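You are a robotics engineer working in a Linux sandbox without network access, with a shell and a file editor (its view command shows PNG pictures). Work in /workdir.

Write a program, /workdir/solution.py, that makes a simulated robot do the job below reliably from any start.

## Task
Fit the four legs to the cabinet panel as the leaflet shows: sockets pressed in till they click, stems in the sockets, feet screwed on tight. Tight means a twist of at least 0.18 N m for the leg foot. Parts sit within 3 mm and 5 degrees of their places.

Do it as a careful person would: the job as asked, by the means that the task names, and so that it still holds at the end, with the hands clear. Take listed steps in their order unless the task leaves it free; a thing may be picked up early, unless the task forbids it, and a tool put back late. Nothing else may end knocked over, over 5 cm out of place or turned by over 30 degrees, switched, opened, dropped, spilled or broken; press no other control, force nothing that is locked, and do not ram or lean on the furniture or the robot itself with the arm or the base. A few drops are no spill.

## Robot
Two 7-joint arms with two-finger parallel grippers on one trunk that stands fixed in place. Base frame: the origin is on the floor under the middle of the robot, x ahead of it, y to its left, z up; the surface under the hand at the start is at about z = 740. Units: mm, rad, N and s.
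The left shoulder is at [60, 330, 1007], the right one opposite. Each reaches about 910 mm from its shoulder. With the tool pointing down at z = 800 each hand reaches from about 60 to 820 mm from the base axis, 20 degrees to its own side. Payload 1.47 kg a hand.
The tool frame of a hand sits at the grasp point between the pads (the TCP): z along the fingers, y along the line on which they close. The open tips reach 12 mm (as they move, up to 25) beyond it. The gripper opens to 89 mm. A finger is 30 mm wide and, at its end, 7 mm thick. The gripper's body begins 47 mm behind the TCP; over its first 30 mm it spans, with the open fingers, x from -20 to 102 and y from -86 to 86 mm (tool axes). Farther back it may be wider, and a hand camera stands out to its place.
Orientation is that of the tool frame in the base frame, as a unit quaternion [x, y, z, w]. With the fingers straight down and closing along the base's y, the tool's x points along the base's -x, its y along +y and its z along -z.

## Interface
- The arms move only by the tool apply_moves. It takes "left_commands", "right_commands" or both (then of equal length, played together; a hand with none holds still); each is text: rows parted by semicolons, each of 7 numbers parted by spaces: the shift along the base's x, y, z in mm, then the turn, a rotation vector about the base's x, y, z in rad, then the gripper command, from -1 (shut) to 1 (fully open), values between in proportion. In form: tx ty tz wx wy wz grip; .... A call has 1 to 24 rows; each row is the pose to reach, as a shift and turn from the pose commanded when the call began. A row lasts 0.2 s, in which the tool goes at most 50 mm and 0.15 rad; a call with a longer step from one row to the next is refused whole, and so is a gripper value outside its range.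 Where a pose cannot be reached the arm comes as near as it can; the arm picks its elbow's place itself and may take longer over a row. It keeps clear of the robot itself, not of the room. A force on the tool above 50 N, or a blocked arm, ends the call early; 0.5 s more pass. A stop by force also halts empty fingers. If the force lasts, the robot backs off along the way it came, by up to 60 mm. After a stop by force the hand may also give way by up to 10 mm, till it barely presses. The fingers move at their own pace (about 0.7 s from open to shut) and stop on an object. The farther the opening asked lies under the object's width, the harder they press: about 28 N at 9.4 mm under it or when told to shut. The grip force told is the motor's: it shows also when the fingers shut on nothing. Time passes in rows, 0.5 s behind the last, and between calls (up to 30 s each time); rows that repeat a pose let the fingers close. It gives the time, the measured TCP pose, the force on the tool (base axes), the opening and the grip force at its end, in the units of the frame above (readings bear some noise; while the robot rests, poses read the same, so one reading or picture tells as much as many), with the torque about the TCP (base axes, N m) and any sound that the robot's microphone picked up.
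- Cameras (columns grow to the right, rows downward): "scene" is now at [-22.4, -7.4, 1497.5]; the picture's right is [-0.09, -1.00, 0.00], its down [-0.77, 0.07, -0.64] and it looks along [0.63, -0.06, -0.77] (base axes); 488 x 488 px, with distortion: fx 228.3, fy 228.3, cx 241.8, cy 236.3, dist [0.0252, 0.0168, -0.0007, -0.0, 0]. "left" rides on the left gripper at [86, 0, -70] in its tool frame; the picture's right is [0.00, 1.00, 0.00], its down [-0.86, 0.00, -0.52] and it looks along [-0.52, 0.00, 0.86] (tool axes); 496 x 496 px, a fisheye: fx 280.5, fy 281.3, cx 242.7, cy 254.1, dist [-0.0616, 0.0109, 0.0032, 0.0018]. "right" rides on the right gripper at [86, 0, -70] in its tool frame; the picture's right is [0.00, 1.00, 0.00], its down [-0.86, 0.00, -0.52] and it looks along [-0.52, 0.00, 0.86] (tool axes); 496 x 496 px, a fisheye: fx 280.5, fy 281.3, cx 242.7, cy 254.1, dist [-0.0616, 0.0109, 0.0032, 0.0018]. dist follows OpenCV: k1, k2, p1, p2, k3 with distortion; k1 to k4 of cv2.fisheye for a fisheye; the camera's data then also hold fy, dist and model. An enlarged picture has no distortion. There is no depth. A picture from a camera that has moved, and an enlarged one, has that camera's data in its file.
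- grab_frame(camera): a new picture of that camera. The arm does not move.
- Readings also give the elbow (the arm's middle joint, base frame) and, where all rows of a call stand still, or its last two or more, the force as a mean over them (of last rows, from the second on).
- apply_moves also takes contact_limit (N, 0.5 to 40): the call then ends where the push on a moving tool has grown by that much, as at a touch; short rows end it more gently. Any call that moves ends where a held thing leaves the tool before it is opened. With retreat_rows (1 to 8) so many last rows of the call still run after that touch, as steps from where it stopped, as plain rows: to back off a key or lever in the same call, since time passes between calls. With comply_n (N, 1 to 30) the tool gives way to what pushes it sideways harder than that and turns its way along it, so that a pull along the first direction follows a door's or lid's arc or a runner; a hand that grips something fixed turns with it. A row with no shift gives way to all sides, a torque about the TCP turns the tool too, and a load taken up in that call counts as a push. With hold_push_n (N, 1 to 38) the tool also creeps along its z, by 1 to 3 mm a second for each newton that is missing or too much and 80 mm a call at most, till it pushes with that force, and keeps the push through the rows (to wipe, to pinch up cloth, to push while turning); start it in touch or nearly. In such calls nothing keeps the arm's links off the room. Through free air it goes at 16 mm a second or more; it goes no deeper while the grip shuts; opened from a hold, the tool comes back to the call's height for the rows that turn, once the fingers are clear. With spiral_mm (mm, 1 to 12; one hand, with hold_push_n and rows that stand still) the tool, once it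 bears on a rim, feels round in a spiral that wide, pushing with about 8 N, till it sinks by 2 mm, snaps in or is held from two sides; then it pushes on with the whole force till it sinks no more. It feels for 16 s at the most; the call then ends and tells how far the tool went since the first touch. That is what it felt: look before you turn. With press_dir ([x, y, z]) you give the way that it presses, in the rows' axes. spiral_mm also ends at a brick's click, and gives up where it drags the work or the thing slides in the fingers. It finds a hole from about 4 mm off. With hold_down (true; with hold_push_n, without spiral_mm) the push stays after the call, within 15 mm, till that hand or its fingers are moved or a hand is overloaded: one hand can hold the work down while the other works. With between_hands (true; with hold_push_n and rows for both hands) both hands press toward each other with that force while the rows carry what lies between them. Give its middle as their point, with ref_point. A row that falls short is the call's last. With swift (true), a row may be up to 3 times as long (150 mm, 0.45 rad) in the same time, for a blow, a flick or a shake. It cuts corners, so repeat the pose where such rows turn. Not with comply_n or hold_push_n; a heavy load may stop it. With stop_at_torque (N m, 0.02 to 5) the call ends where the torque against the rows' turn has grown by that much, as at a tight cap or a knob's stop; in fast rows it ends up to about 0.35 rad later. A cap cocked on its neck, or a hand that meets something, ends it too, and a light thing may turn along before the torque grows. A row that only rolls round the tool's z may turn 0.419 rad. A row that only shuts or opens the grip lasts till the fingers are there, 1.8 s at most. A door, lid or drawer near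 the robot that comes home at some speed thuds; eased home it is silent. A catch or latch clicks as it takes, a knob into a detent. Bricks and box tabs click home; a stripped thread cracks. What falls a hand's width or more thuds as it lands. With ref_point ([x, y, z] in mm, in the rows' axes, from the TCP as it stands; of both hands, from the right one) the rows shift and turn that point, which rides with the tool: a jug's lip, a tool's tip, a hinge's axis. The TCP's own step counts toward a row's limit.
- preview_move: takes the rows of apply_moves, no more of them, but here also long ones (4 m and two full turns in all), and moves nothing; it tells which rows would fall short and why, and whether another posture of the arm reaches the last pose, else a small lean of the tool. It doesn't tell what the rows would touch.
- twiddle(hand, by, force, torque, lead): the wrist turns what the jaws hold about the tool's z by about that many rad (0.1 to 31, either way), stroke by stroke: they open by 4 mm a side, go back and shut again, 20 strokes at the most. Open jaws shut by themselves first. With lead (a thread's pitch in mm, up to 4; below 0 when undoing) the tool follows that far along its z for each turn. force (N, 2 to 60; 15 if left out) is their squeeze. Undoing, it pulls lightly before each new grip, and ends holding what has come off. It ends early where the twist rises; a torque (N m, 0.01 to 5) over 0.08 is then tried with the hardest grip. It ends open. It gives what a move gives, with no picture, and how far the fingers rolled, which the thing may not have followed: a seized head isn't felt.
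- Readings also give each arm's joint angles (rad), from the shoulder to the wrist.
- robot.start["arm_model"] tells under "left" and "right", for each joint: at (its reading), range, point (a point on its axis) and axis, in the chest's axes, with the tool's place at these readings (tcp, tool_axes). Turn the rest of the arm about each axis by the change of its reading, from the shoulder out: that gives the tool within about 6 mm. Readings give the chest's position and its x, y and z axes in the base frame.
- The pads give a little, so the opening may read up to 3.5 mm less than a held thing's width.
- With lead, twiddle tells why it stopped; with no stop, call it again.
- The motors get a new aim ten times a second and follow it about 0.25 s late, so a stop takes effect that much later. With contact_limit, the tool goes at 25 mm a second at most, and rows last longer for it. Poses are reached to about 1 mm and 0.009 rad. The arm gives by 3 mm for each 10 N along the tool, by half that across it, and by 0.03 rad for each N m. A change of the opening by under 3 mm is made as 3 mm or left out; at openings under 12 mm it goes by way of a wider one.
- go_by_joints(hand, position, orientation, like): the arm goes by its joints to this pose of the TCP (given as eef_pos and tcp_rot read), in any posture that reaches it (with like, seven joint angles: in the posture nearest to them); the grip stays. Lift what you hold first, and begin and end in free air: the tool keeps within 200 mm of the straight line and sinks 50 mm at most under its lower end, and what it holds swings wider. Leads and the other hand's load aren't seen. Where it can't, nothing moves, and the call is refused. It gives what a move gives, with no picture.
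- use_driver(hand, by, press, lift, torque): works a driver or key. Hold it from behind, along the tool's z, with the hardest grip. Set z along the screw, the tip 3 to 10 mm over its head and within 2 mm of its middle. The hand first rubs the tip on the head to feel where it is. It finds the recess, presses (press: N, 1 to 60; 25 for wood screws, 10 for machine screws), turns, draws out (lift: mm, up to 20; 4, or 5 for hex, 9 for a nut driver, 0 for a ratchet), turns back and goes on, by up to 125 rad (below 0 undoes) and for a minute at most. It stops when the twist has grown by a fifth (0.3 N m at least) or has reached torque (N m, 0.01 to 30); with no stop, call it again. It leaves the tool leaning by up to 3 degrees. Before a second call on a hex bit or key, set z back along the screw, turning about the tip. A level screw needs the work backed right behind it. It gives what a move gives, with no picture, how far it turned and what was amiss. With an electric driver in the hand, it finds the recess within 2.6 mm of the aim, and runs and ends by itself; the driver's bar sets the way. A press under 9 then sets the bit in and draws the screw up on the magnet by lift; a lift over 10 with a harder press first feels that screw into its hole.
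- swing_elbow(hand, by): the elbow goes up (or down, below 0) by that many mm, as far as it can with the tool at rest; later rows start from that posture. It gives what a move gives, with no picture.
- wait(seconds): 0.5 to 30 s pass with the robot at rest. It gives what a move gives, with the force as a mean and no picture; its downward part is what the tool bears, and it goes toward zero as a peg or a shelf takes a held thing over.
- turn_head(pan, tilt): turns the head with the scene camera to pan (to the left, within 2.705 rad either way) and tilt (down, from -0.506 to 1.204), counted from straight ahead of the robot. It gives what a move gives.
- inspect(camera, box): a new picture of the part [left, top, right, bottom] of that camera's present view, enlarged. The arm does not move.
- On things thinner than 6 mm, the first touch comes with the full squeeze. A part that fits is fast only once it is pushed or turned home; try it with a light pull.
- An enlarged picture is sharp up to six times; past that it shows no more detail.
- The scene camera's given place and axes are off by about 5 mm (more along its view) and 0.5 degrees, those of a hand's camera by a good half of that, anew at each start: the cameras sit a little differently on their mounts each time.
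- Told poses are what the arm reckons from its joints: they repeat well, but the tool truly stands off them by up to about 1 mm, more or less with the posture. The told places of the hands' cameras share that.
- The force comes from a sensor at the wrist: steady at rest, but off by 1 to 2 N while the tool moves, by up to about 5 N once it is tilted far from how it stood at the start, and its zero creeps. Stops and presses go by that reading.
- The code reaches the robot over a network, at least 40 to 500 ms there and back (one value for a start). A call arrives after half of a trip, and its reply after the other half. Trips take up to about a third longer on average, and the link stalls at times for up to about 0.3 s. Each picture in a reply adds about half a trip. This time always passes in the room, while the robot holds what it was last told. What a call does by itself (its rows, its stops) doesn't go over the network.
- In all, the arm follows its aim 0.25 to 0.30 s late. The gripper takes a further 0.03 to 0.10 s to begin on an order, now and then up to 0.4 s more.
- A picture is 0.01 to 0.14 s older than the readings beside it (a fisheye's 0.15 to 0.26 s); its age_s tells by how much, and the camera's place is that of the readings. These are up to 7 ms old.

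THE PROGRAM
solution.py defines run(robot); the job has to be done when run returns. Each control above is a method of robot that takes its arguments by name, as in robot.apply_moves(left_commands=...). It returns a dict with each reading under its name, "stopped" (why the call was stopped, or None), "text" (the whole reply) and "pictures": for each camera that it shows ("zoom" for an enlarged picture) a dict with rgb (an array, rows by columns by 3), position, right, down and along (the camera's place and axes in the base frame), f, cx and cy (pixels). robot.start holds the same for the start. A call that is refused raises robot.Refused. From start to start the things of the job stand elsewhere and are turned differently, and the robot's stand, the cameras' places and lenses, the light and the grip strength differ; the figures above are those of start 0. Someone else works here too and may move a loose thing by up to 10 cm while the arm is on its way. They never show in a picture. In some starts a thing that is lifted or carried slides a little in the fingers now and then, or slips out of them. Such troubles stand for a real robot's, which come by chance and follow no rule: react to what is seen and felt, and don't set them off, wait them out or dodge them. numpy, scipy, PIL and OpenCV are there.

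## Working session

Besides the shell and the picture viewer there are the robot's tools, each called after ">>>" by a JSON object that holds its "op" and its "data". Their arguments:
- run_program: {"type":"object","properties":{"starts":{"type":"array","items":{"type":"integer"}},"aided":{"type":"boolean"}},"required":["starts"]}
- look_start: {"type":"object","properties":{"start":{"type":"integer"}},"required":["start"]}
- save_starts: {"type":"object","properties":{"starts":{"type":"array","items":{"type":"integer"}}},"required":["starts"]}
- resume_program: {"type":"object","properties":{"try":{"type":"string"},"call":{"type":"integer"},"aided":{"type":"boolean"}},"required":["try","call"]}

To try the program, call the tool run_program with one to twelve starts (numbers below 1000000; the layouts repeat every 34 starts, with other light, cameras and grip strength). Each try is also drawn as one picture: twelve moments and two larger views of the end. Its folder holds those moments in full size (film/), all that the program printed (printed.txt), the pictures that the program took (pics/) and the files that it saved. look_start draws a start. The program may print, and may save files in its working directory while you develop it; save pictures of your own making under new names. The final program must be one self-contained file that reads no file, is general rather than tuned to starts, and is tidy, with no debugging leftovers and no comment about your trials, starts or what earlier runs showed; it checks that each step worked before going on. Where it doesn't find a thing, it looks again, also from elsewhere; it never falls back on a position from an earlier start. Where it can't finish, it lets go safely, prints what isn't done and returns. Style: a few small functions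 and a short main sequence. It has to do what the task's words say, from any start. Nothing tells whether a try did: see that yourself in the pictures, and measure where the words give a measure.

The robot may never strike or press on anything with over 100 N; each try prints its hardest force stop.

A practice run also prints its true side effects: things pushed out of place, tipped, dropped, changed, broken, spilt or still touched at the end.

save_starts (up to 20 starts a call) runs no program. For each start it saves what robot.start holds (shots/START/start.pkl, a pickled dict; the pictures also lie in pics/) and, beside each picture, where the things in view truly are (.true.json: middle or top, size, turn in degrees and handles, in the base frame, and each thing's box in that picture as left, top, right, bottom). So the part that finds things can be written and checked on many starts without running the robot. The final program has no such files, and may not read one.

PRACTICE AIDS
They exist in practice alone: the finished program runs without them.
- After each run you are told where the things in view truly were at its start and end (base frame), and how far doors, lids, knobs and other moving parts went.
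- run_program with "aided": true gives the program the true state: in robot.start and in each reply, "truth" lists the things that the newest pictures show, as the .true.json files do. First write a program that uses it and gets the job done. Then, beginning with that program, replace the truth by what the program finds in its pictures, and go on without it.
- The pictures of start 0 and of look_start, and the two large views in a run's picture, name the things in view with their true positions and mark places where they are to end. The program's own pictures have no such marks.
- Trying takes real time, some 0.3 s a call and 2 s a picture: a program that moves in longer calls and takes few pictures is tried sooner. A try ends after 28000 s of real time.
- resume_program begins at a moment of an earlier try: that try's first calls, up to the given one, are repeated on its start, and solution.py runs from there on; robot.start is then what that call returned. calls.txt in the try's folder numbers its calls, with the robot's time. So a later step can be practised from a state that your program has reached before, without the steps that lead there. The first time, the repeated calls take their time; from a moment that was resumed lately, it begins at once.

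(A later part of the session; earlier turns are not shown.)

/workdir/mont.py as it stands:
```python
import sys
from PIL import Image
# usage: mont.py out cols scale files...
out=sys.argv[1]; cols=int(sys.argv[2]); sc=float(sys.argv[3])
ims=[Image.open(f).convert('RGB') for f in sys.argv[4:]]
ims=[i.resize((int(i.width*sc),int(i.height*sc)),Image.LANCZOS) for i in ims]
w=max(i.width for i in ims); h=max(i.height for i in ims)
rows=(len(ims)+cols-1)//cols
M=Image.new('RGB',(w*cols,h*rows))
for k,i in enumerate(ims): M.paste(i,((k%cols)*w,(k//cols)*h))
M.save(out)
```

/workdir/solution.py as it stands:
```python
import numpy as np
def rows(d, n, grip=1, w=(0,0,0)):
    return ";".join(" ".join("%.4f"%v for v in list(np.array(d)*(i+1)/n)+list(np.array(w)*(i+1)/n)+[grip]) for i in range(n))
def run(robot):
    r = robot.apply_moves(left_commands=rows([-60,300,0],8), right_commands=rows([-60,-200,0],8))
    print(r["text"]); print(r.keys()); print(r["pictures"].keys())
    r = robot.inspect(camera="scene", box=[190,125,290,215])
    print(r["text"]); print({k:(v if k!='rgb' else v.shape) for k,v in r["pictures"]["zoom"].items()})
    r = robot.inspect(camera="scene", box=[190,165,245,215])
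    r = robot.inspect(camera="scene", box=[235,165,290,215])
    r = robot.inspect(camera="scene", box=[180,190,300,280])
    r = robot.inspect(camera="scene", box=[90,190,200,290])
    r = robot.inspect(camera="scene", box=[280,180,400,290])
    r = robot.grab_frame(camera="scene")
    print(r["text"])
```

View /workdir/tmp/a.png

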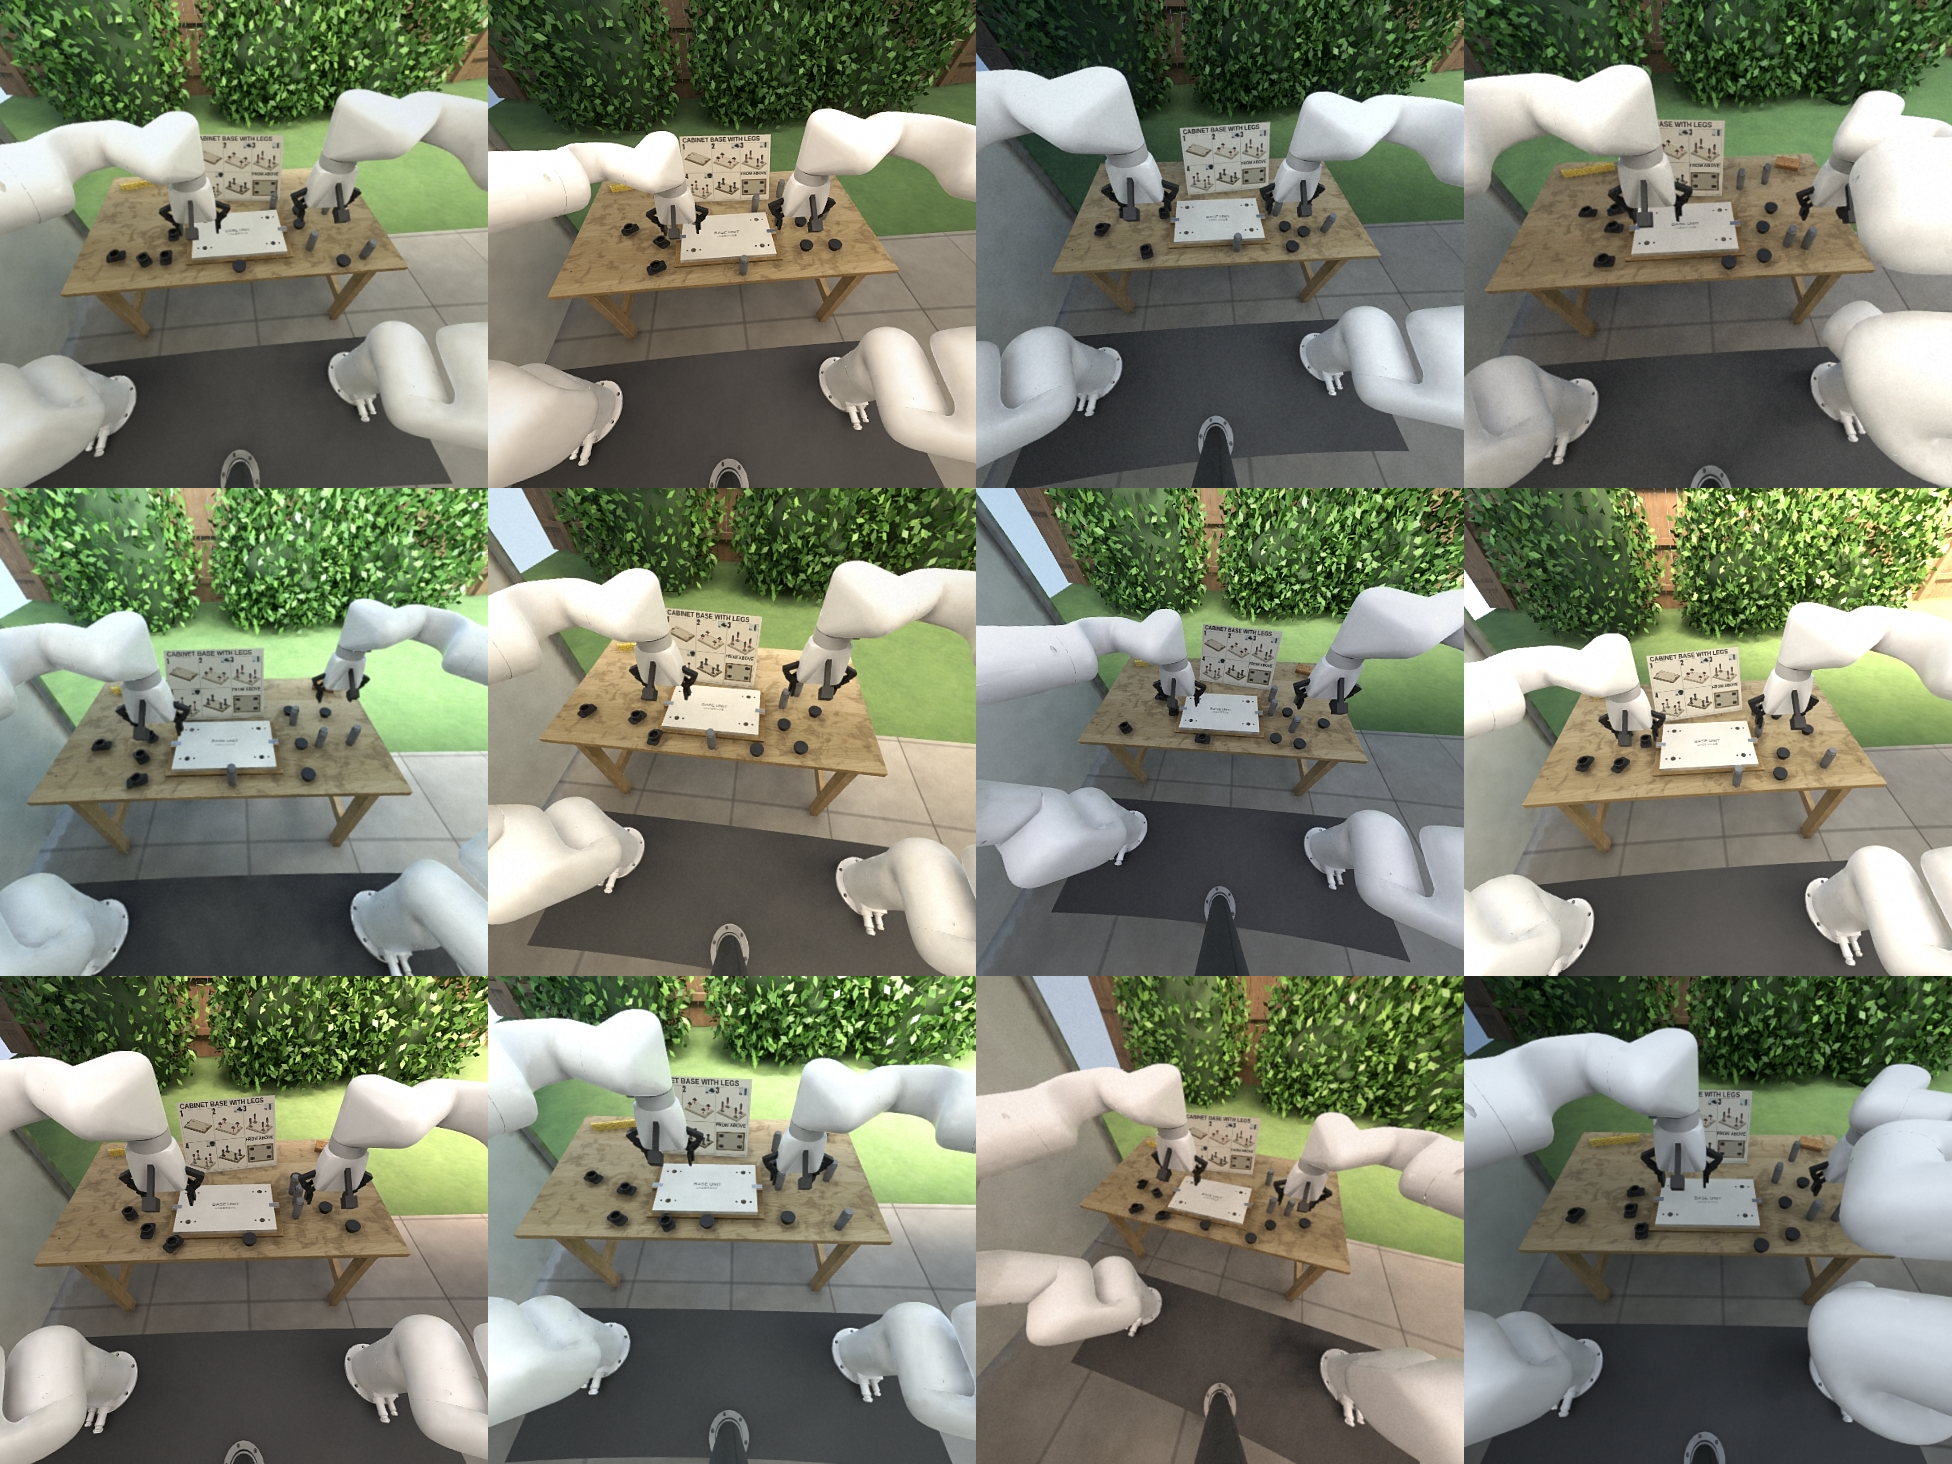

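```bash
cd /workdir; cat > lib0.py <<'EOF'
import numpy as np, cv2, pickle, time
from scipy.spatial.transform import Rotation as Rot
np.set_printoptions(precision=2, suppress=True, linewidth=200)
DOWN = np.diag([-1.,1,-1])
def rz(a): return Rot.from_rotvec([0,0,a]).as_matrix()
def tool(yaw, tilt=0): return rz(yaw) @ Rot.from_rotvec([0,-tilt,0]).as_matrix() @ DOWN
def project(pic, P):
    P=np.asarray(P,float)
    R=np.array([pic['right'],pic['down'],pic['along']])
    q=(P-pic['position'])@R.T
    x,y=q[...,0]/q[...,2],q[...,1]/q[...,2]
    m=pic.get('model')
    if m=='fisheye':
        r=np.hypot(q[...,0],q[...,1])+1e-9; t=np.arctan2(r,q[...,2]); k=pic['dist']
        td=t*(1+k[0]*t**2+k[1]*t**4+k[2]*t**6+k[3]*t**8)
        x,y=q[...,0]*td/r,q[...,1]*td/r
    elif m=='radial':
        k1,k2,p1,p2,k3=pic['dist']; r2=x*x+y*y; s=1+k1*r2+k2*r2**2+k3*r2**3
        x,y=x*s+2*p1*x*y+p2*(r2+2*x*x), y*s+p1*(r2+2*y*y)+2*p2*x*y
    return np.stack([pic['cx']+pic['f']*x, pic['cy']+pic.get('fy',pic['f'])*y],-1)
class Bot:
    def __init__(s, robot):
        s.r=robot; s.last=robot.start; s.grip={h:(1 if s.last[h+'_finger_gap']>85 else -1) for h in ('left','right')}
        s.full={c:p for c,p in robot.start.get('pictures',{}).items()}
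    def call(s,name,**k):
        r=getattr(s.r,name)(**k)
        if 'left_eef_pos' in r: s.last=r
        return r
    def pose(s,h): return np.array(s.last[h+'_eef_pos']), Rot.from_quat(s.last[h+'_tcp_rot']).as_matrix()
    def show(s,h,tag=''):
        r=s.last
        extra=[l for l in r['text'].split('\n') if not l.startswith(('left_','right_','left j','right j','chest','head','t:','truth'))]
        print(tag,'t',r['t'],r[h+'_eef_pos'],'rv',Rot.from_matrix(s.pose(h)[1]@DOWN.T).as_rotvec(degrees=True),'F',r[h+'_contact_force'],'M',r[h+'_moment'],'gap',r[h+'_finger_gap'],r[h+'_grip_force'],'stop',r['stopped'],extra)
    def move(s,h,p=None,R=None,grip=None,step=45,hold=0,**k):
        p0,R0=s.pose(h)
        if grip is not None: s.grip[h]=grip
        d=np.zeros(3) if p is None else np.array(p,float)-p0
        w=np.zeros(3) if R is None else Rot.from_matrix(R@R0.T).as_rotvec()
        n=max(1,int(np.ceil(max(np.linalg.norm(d)/step,np.linalg.norm(w)/0.14))))
        rows=[np.r_[d,w]*(i+1)/n for i in range(n)]+[np.r_[d,w]]*hold
        base=np.zeros(6)
        while rows:
            part,rows=rows[:24],rows[24:]
            r=s.call('apply_moves',**{h+'_commands':';'.join(' '.join('%.4f'%v for v in list(x-base)+[s.grip[h]]) for x in part)},**k)
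            base=part[-1]
            if r['stopped']: break
        return r
    def zoom(s,h,P,rad):
        if h=='scene': pic=s.full['scene']
        else:
            p,R=s.pose(h); pic=dict(s.full[h]); 
            pic.update(position=p+R@[86,0,-70],right=R@[0,1,0],down=R@[-.855,0,-.518],along=R@[-.518,0,.855])
        c=project(pic,P); w=max(41,pic['f']*rad/np.linalg.norm(np.array(P)-pic['position']))
        box=[int(max(0,c[0]-w)),int(max(0,c[1]-w)),int(min(487,c[0]+w)),int(min(487,c[1]+w))]
        return s.call('inspect',camera=h,box=box)['pictures']['zoom']
EOF
cat > body.py <<'EOF'
def run(robot):
    b=Bot(robot)
    b.move('right',[400,-450,1050],tool(0)); b.show('right')
    b.move('left',[519,245,860],tool(0)); b.show('left')
    b.call('grab_frame',camera='left')
    z=b.zoom('left',[519,245,757],50); print({k:v for k,v in z.items() if k!='rgb'})
    b.move('left',[519+86,245,860],tool(0)); b.show('left')
    z=b.zoom('left',[519,245,757],50); print({k:v for k,v in z.items() if k!='rgb'})
    b.move('left',[519,245,860],tool(np.radians(4))); b.show('left')
    b.move('left',[519,245,770],tool(np.radians(4))); b.show('left')
    b.call('grab_frame',camera='left')
    b.move('left',grip=-1); b.show('left')
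    b.call('grab_frame',camera='left')
    z=b.zoom('left',[519,245,757],50)
    b.move('left',[519,245,1000],tool(0)); b.show('left')
    b.move('left',[400,60,1150],tool(-np.pi/2,np.pi/2)); b.show('left')
    b.call('grab_frame',camera='scene')
    z=b.zoom('scene',[400,60,1150],50)
    b.move('right',[400,-130,1150],tool(np.pi/2,np.pi/3)); b.show('right')
    b.call('grab_frame',camera='right')
    z=b.zoom('right',[400,50,1150],50)
    print(b.last['truth'])
EOF
cat lib0.py body.py > solution.py
```

```text
(no output)
```

>>> {"op": "run_program", "data": {"starts": [0], "aided": true}}

```text
start 0: the program ran to its end; ended at 18 s after 19 calls; force stops 0; side effects: leg socket0 is still touched; picture: runs/004_start0/film.png
truly, at the start (base frame, mm): leg stem middle [723.0, -472.0, 790.0], turned -67.0 degrees; leg stem middle [459.0, -544.0, 790.0], turned -87.0 degrees; leg stem middle [767.0, -230.0, 790.0], turned -145.0 degrees; leg stem middle [520.0, -342.0, 790.0], turned 154.0 degrees; leg socket middle [519.0, 245.0, 757.0], turned 4.0 degrees; leg foot middle [447.0, -42.0, 755.0], turned -111.0 degrees; leg socket middle [542.0, 443.0, 757.0], turned 104.0 degrees; leg foot middle [437.0, -449.0, 755.0], turned -90.0 degrees; leg socket middle [639.0, 227.0, 757.0], turned 3.0 degrees; leg foot middle [646.0, -327.0, 755.0], turned 157.0 degrees; leg socket middle [516.0, 329.0, 757.0], turned 35.0 degrees; leg foot middle [736.0, -343.0, 755.0], turned 78.0 degrees
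truly, at the end (base frame, mm): leg stem middle [723.0, -472.0, 790.0], turned -67.0 degrees; leg stem middle [459.0, -544.0, 790.0], turned -87.0 degrees; leg stem middle [767.0, -230.0, 790.0], turned -145.0 degrees; leg stem middle [520.0, -342.0, 790.0], turned 154.0 degrees; leg socket middle [425.0, 84.0, 1117.0], turned -37.0 degrees; leg foot middle [447.0, -42.0, 755.0], turned -111.0 degrees; leg socket middle [542.0, 443.0, 757.0], turned 104.0 degrees; leg foot middle [437.0, -449.0, 755.0], turned -90.0 degrees; leg socket middle [639.0, 227.0, 757.0], turned 3.0 degrees; leg foot middle [646.0, -327.0, 755.0], turned 157.0 degrees; leg socket middle [516.0, 329.0, 757.0], turned 35.0 degrees; leg foot middle [736.0, -343.0, 755.0], turned 78.0 degrees
1, 0.0] gap 88.9 0.1 stop None []
 t 9.2 [519.8, 245.5, 769.9] rv [0.34 0.   4.36] F [-0.1, 0.1, 0.0] M [-0.04, -0.02, 0.0] gap 45.8 27.9 stop None []
 t 11.2 [518.3, 245.0, 999.5] rv [0.   0.   0.11] F [0.3, 0.2, -0.7] M [-0.03, 0.02, 0.0] gap 45.8 27.9 stop None []
 t 14.6 [423.3, 95.0, 1121.7] rv [-55.6  -55.73 -55.47] F [0.1, 0.2, -0.1] M [0.03, 0.02, 0.0] gap 45.8 28.0 stop None ['left hand out of reach, approached as far as the arm can: row 13 (row 13: joint 2, 7 at its end (1 is at the shoulder); short by 15.0 mm and 0.14 rad)']
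 t 17.9 [400.5, -180.8, 1134.9] rv [ 39.1  -38.98  67.96] F [-0.7, -0.2, -0.8] M [0.17, -0.06, -0.05] gap 88.9 0.1 stop None ['right hand out of reach, approached as far as the arm can: row 12 (row 12: joint 2, 7 at its end (1 is at the shoulder); short by 5.0 mm and 0.035 rad)']
[{'name': 'leg stem', 'centre': [723.0, -472.0, 790.0], 'size': [34.0, 34.0, 100.0], 'yaw': -67.0, 'tilt': 0, 'foot_top_z': [740.0, 840.0]}, {'name': 'leg stem', 'centre': [459.0, -544.0, 790.0], 'size': [34.0, 34.0, 100.0], 'yaw': -87.0, 'tilt': 0, 'foot_top_z': [740.0, 840.0]}, {'name': 'leg stem', 'centre': [767.0, -230.0, 790.0], 'size': [34.0, 34.0, 100.0], 'yaw': -145.0, 'tilt': 0, 'foot_top_z': [740.0, 840.0]}, {'name': 'leg stem', 'centre': [520.0, -342.0, 790.0], 'size': [34.0, 34.0, 100.0], 'yaw': 154.0, 'tilt': 0, 'foot_top_z': [740.0, 840.0]}, {'name': 'leg socket', 'centre': [425.0, 84.0, 1117.0], 'size': [72.0, 46.0, 35.0], 'yaw': -37.0, 'tilt': 75, 'foot_top_z': [1074.0, 1160.0]}, {'name': 'leg foot', 'centre': [447.0, -42.0, 755.0], 'size': [52.0, 52.0, 30.0], 'yaw': -111.0, 'tilt': 0, 'foot_top_z': [740.0, 770.0]}, {'name': 'leg socket', 'centre': [542.0, 443.0, 757.0], 'size': [72.0, 46.0, 35.0], 'yaw': 104.0, 'tilt': 0, 'foot_top_z': [740.0, 775.0]}, {'name': 'leg foot', 'centre': [437.0, -449.0, 755.0], 'size': [52.0, 52.0, 30.0], 'yaw': -90.0, 'tilt': 0, 'foot_top_z': [740.0, 770.0]}, {'name': 'leg socket', 'centre': [639.0, 227.0, 757.0], 'size': [72.0, 46.0, 35.0], 'yaw': 3.0, 'tilt': 0, 'foot_top_z': [740.0, 775.0]}, {'name': 'leg foot', 'centre': [646.0, -327.0, 755.0], 'size': [52.0, 52.0, 30.0], 'yaw': 157.0, 'tilt': 0, 'foot_top_z': [740.0, 770.0]}, {'name': 'leg socket', 'centre': [516.0, 329.0, 757.0], 'size': [72.0, 46.0, 35.0], 'yaw': 35.0, 'tilt': 0, 'foot_top_z':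 [740.0, 775.0]}, {'name': 'leg foot', 'centre': [736.0, -343.0, 755.0], 'size': [52.0, 52.0, 30.0], 'yaw': 78.0, 'tilt': 0, 'foot_top_z': [740.0, 770.0]}]
```

```bash
cd /workdir; cut -c1-300 runs/004_start0/printed.txt | head -20; ls runs/004_start0/pics; python3 mont.py tmp/a.png 3 1.2 $(ls runs/004_start0/pics/*.png | grep -v 000_)
```

```text
 t 1.6 [399.7, -450.8, 1049.6] rv [ 0.11 -0.11  0.11] F [-0.2, 0.3, 0.2] M [-0.02, -0.03, -0.02] gap 88.9 0.1 stop None []
 t 3.6 [519.5, 244.9, 860.5] rv [-0.11  0.11  0.  ] F [0.2, 0.1, 0.2] M [-0.03, 0.01, 0.0] gap 88.9 0.1 stop None []
{'position': array([432.8, 244.7, 929.8]), 'right': array([-0.,  1.,  0.]), 'down': array([0.86, 0.  , 0.52]), 'along': array([ 0.52,  0.  , -0.86]), 'f': 887.5, 'cx': 248.4, 'cy': 334.6, 'age_s': 0.209}
 t 4.9 [604.5, 244.8, 859.0] rv [0.   0.23 0.  ] F [-0.1, 0.0, 0.1] M [0.0, -0.03, 0.0] gap 88.9 0.0 stop None []
{'position': array([518.5, 244.6, 928.3]), 'right': array([-0.,  1.,  0.]), 'down': array([0.86, 0.  , 0.52]), 'along': array([ 0.52,  0.  , -0.86]), 'f': 516.1, 'cx': 248.3, 'cy': 623.6, 'age_s': 0.202}
 t 6.2 [518.4, 244.6, 860.5] rv [-0.11 -0.46  3.78] F [0.4, 0.0, -0.2] M [0.0, 0.05, 0.0] gap 88.9 0.1 stop None []
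 t 7.4 [520.0, 245.3, 769.5] rv [0.   0.11 4.36] F [0.1, 0.0, 0.1] M [-0.01, 0.01, 0.0] gap 88.9 0.1 stop None []
 t 9.2 [519.8, 245.5, 769.9] rv [0.34 0.   4.36] F [-0.1, 0.1, 0.0] M [-0.04, -0.02, 0.0] gap 45.8 27.9 stop None []
 t 11.2 [518.3, 245.0, 999.5] rv [0.   0.   0.11] F [0.3, 0.2, -0.7] M [-0.03, 0.02, 0.0] gap 45.8 27.9 stop None []
 t 14.6 [423.3, 95.0, 1121.7] rv [-55.6  -55.73 -55.47] F [0.1, 0.2, -0.1] M [0.03, 0.02, 0.0] gap 45.8 28.0 stop None ['left hand out of reach, approached as far as the arm can: row 13 (row 13: joint 2, 7 at its end (1 is at the shoulder); short by 15.0 mm and 0.14 rad)']
 t 17.9 [400.5, -180.8, 1134.9] rv [ 39.1  -38.98  67.96] F [-0.7, -0.2, -0.8] M [0.17, -0.06, -0.05] gap 88.9 0.1 stop None ['right hand out of reach, approached as far as the arm can: row 12 (row 12: joint 2, 7 at its end (1 is at the shoulder); short by 5.0 mm and 0.035 rad)']
[{'name': 'leg stem', 'centre': [723.0, -472.0, 790.0], 'size': [34.0, 34.0, 100.0], 'yaw': -67.0, 'tilt': 0, 'foot_top_z': [740.0, 840.0]}, {'name': 'leg stem', 'centre': [459.0, -544.0, 790.0], 'size': [34.0, 34.0, 100.0], 'yaw': -87.0, 'tilt': 0, 'foot_top_z': [740.0, 840.0]}, {'name': 'leg stem'
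000_left.json
000_left.png
000_right.json
000_right.png
000_scene.json
000_scene.png
003_left.json
003_left.png
004_zoom.json
004_zoom.png
006_zoom.json
006_zoom.png
010_left.json
010_left.png
012_left.json
012_left.png
013_zoom.json
013_zoom.png
017_scene.json
017_scene.png
018_zoom.json
018_zoom.png
020_right.json
020_right.png
021_zoom.json
021_zoom.png
```

View /workdir/tmp/a.png

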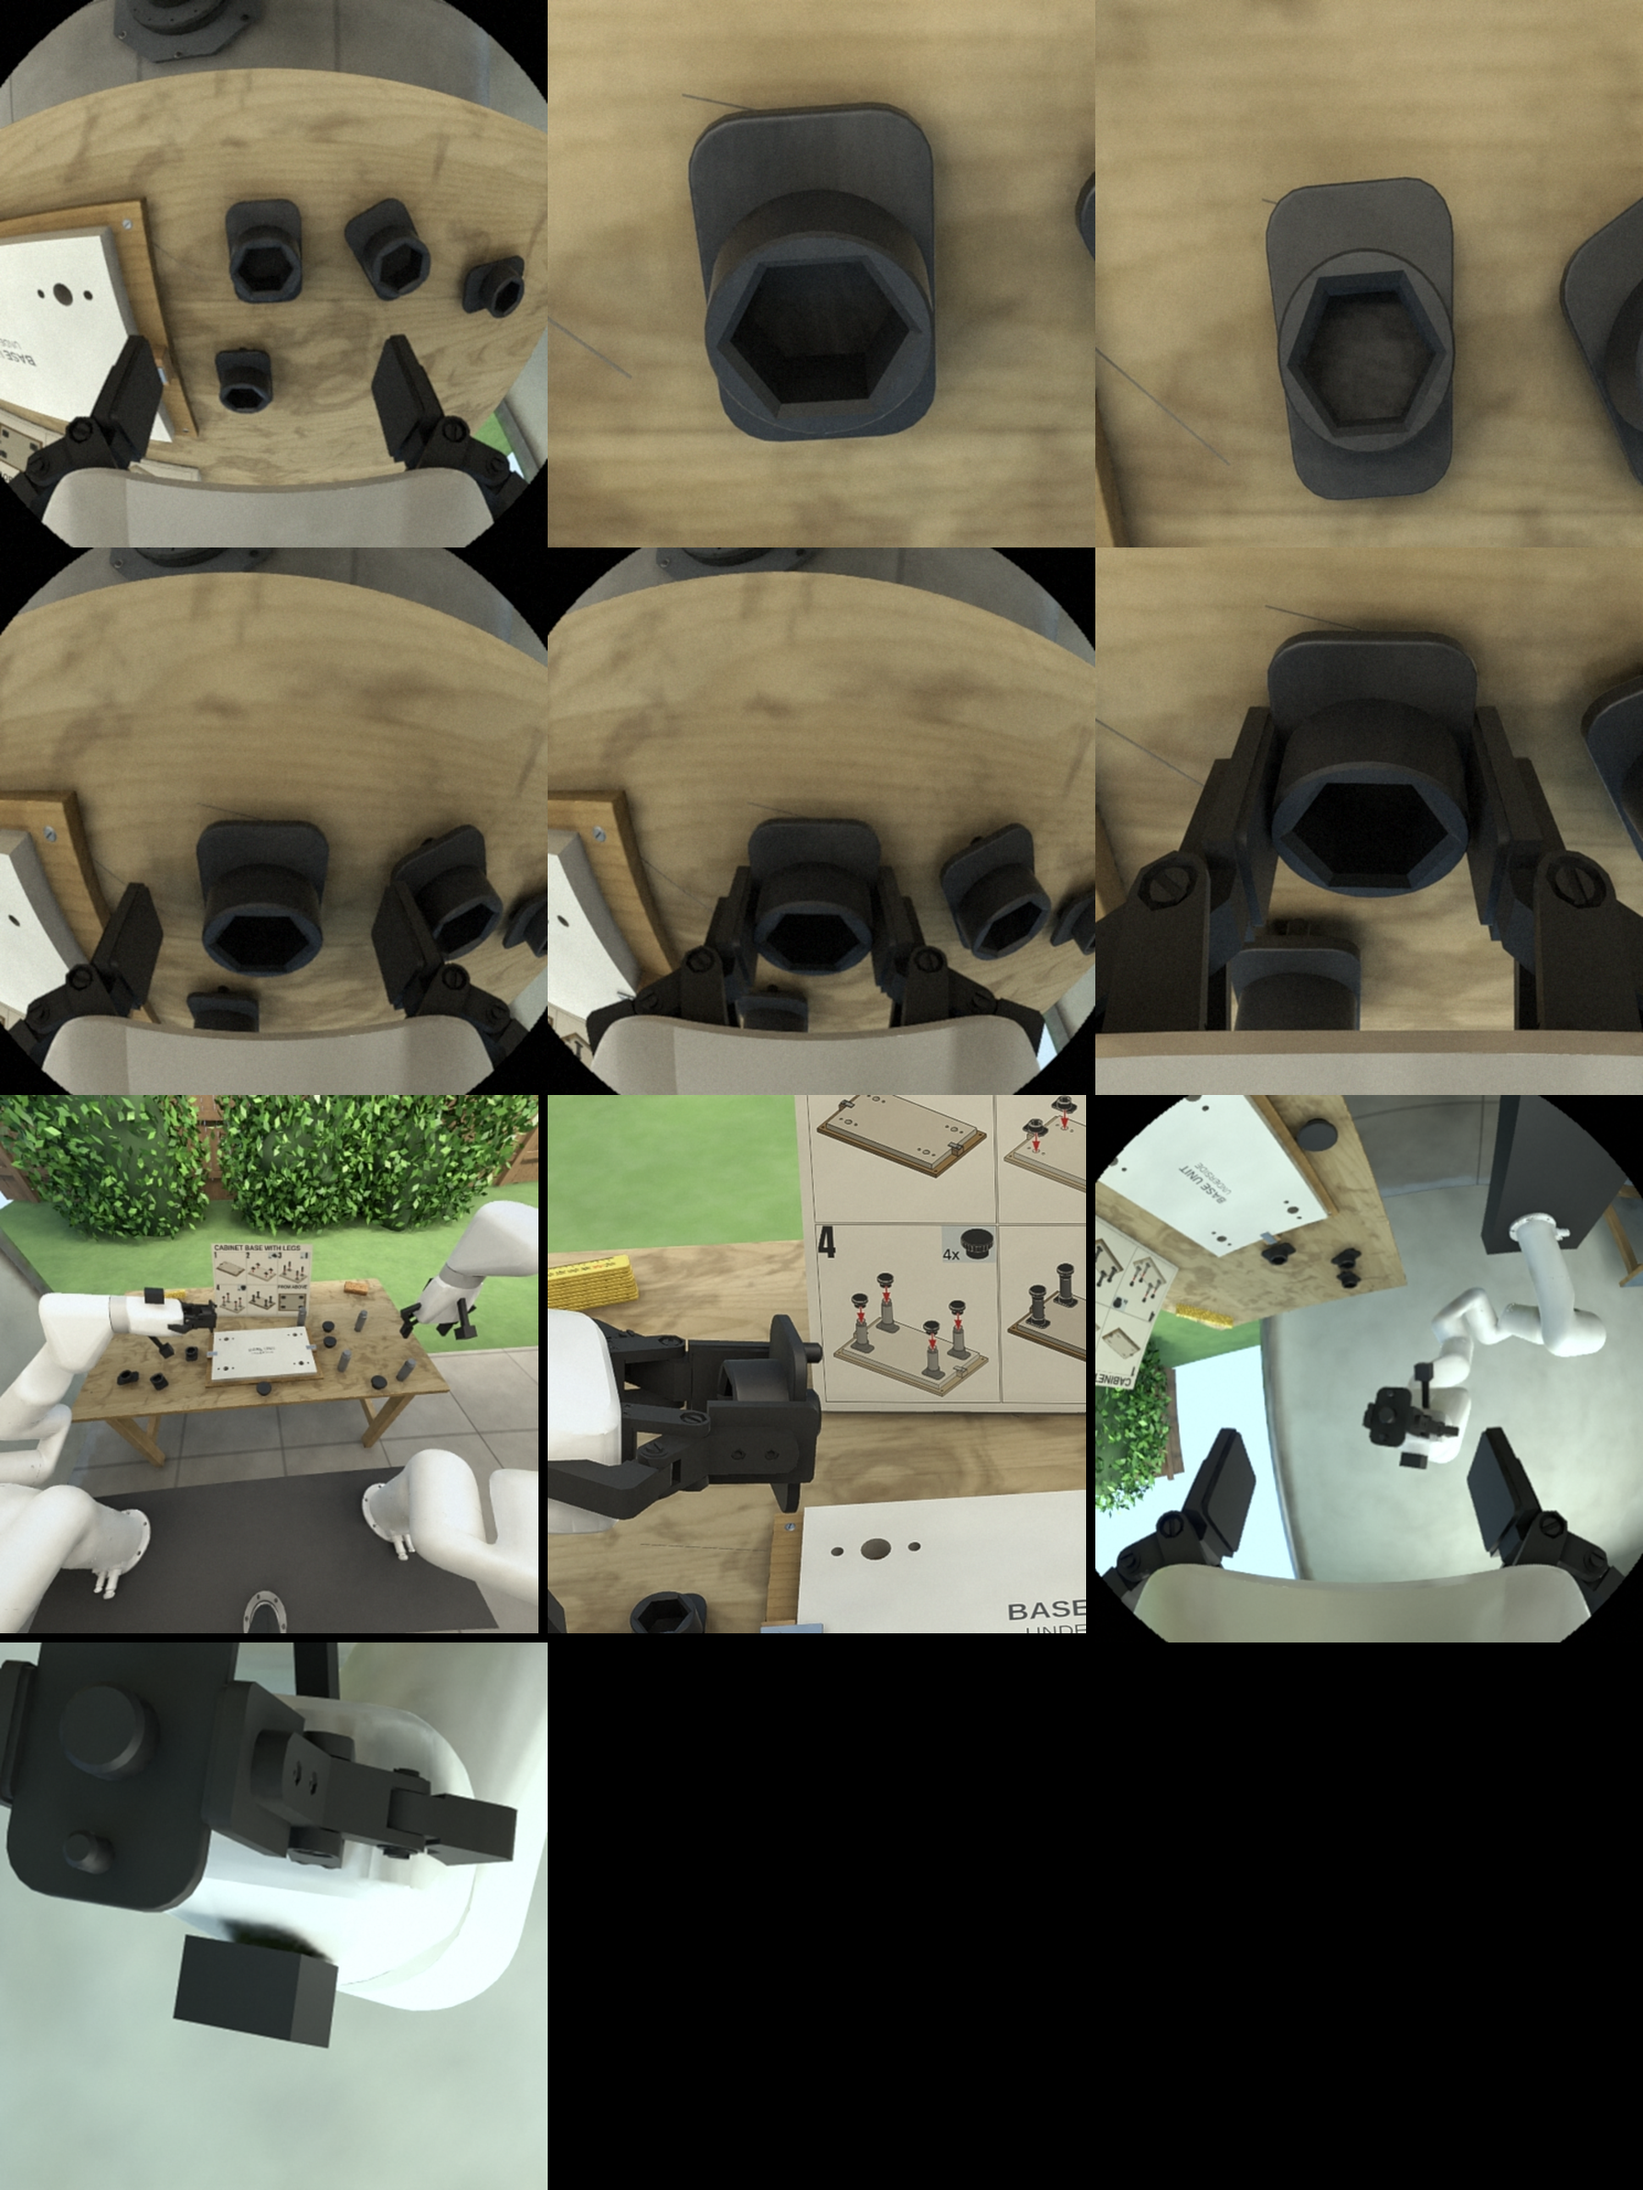

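```bash
cd /workdir; cat > body.py <<'EOF'
def run(robot):
    b=Bot(robot)
    b.move('left',[400,400,1050],tool(0))
    b.move('right',[440,-342,960],tool(0)); b.show('right')
    z=b.zoom('right',[520,-342,790],65)
    b.move('right',[360,-342,900],tool(0,0.5)); b.show('right')
    z=b.zoom('right',[520,-342,790],65)
    z=b.zoom('right',[520,-342,752],25)
    z=b.zoom('right',[520,-342,830],25)
    b.move('right',[520,-342,920],tool(0)); b.show('right')
    z=b.zoom('right',[520,-342,790],65)
    b.call('grab_frame',camera='right')
    b.move('right',[520,-342,815],tool(0)); b.show('right')
    b.move('right',grip=-1); b.show('right')
    b.call('grab_frame',camera='right')
    z=b.zoom('right',[520,-342,790],65)
    b.move('right',[520,-342,960]); b.show('right')
    z=b.zoom('right',[520,-342,890],30)
    b.move('right',[520,-342,816]); b.show('right')
    b.move('right',grip=1); b.show('right')
    b.move('right',[520,-342,920]); b.show('right')
    b.move('right',[447,-42,920]); b.show('right')
    b.move('right',[447,-42,860]); b.show('right')
    z=b.zoom('right',[447,-42,755],45)
    b.move('right',[350,-42,800],tool(0,0.6)); b.show('right')
    z=b.zoom('right',[447,-42,755],45)
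    b.move('right',[400,-42,900],tool(0)); b.show('right')
    for p in ([540,-170,900],[620,-170,900],[690,-170,900],[600,-30,1050]):
        b.move('right',p,tool(0)); b.show('right')
        z=b.zoom('right',[560,-170,768],60) if p[2]<1000 else b.zoom('right',[620,-30,768],220)
EOF
cat lib0.py body.py > solution.py
```

```text
(no output)
```

>>> {"op": "run_program", "data": {"starts": [0]}}

```text
start 0: the program ran to its end; ended at 29 s after 33 calls; force stops 0; side effects: none; picture: runs/005_start0/film.png
truly, at the start (base frame, mm): leg stem middle [723.0, -472.0, 790.0], turned -67.0 degrees; leg stem middle [459.0, -544.0, 790.0], turned -87.0 degrees; leg stem middle [767.0, -230.0, 790.0], turned -145.0 degrees; leg stem middle [520.0, -342.0, 790.0], turned 154.0 degrees; leg socket middle [519.0, 245.0, 757.0], turned 4.0 degrees; leg foot middle [447.0, -42.0, 755.0], turned -111.0 degrees; leg socket middle [542.0, 443.0, 757.0], turned 104.0 degrees; leg foot middle [437.0, -449.0, 755.0], turned -90.0 degrees; leg socket middle [639.0, 227.0, 757.0], turned 3.0 degrees; leg foot middle [646.0, -327.0, 755.0], turned 157.0 degrees; leg socket middle [516.0, 329.0, 757.0], turned 35.0 degrees; leg foot middle [736.0, -343.0, 755.0], turned 78.0 degrees
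truly, at the end (base frame, mm): leg stem middle [723.0, -472.0, 790.0], turned -67.0 degrees; leg stem middle [459.0, -544.0, 790.0], turned -87.0 degrees; leg stem middle [767.0, -230.0, 790.0], turned -145.0 degrees; leg stem middle [521.0, -343.0, 790.0], turned 154.0 degrees; leg socket middle [519.0, 245.0, 757.0], turned 4.0 degrees; leg foot middle [447.0, -42.0, 755.0], turned -111.0 degrees; leg socket middle [542.0, 443.0, 757.0], turned 104.0 degrees; leg foot middle [437.0, -449.0, 755.0], turned -90.0 degrees; leg socket middle [639.0, 227.0, 757.0], turned 3.0 degrees; leg foot middle [646.0, -327.0, 755.0], turned 157.0 degrees; leg socket middle [516.0, 329.0, 757.0], turned 35.0 degrees; leg foot middle [736.0, -343.0, 755.0], turned 78.0 degrees; cabinet leg leaflet middle [941.0, -76.0, 873.0], turned -96.0 degrees
 t 3.6 [439.4, -342.4, 960.0] rv [0.   0.11 0.11] F [0.0, 0.0, 0.2] M [0.0, 0.0, -0.01] gap 88.9 0.0 stop None []
 t 5.1 [360.2, -341.9, 900.0] rv [ -0.23 -28.96  -0.46] F [0.5, -0.2, -0.5] M [0.05, 0.06, 0.01] gap 88.9 0.0 stop None []
 t 7.0 [520.0, -341.7, 919.9] rv [0.34 0.69 0.34] F [0.2, -0.2, -0.5] M [0.02, 0.02, 0.0] gap 88.9 0.0 stop None []
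 t 8.5 [519.6, -342.2, 815.4] rv [ 0.23 -0.23 -0.23] F [0.2, 0.0, 0.2] M [0.02, 0.03, 0.01] gap 88.9 0.0 stop None []
 t 9.8 [519.5, -342.3, 815.5] rv [ 0.23 -0.34 -0.23] F [-0.2, -0.2, 0.5] M [0.01, -0.01, 0.0] gap 33.9 28.2 stop None []
 t 11.5 [520.4, -341.6, 960.7] rv [ 0.23 -0.34 -0.34] F [-0.2, -0.5, -0.3] M [0.06, -0.03, 0.0] gap 33.9 28.0 stop None []
 t 13.0 [520.3, -342.2, 815.2] rv [ 0.   -0.46 -0.23] F [0.3, 0.0, 2.0] M [0.04, 0.0, 0.01] gap 33.9 27.5 stop None []
 t 14.2 [520.1, -342.4, 814.9] rv [ 0.23 -0.46 -0.23] F [0.0, -0.3, 0.2] M [0.04, -0.01, 0.0] gap 88.9 0.2 stop None []
 t 15.4 [520.1, -341.6, 920.2] rv [ 0.23 -0.57 -0.34] F [0.0, -0.5, 0.0] M [0.07, -0.01, 0.0] gap 88.9 0.1 stop None []
 t 17.4 [447.2, -42.6, 920.0] rv [ 0.   -0.46 -0.34] F [0.4, -0.8, -0.1] M [0.1, 0.03, -0.01] gap 88.9 0.0 stop None []
 t 18.6 [446.8, -42.5, 859.8] rv [ 0.23 -0.46 -0.23] F [0.2, -0.4, 0.1] M [0.04, 0.03, 0.0] gap 88.9 0.1 stop None []
 t 20.3 [349.7, -40.7, 800.5] rv [ -0.47 -34.44   0.  ] F [0.4, 0.0, -0.2] M [0.03, 0.06, -0.01] gap 88.9 0.1 stop None []
 t 22.2 [400.1, -42.1, 899.5] rv [0.23 0.   0.  ] F [0.2, -0.5, 0.0] M [0.07, 0.0, 0.0] gap 88.9 0.0 stop None []
 t 23.8 [540.3, -170.3, 900.3] rv [0.23 0.11 0.  ] F [0.2, 0.0, 0.4] M [0.01, 0.02, 0.01] gap 88.9 0.0 stop None []
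 t 24.9 [620.5, -170.3, 899.9] rv [-0.34  0.11 -0.23] F [0.5, 0.3, 0.1] M [-0.04, 0.05, 0.01] gap 88.9 0.1 stop None []
 t 26.1 [690.0, -170.1, 901.2] rv [ 0.34 -0.23  0.  ] F [0.6, -0.2, 1.1] M [0.02, 0.07, 0.0] gap 88.9 0.0 stop None []
 t 28.6 [599.9, -30.8, 1048.4] rv [-0.34 -0.23  0.11] F [0.0, -0.2, 0.2] M [0.03, 0.0, 0.0] gap 88.9 0.1 stop None []
```

```bash
cd /workdir; ls runs/005_start0/pics/*.png | grep -v 000_ | xargs -n1 basename | tr '\n' ' '; python3 mont.py tmp/a.png 4 0.9 $(ls runs/005_start0/pics/*.png | grep -v 000_)
```

```text
003_zoom.png 006_zoom.png 007_zoom.png 008_zoom.png 010_zoom.png 011_right.png 014_right.png 015_zoom.png 018_zoom.png 025_zoom.png 027_zoom.png 031_zoom.png 033_zoom.png 035_zoom.png 037_zoom.png 
```

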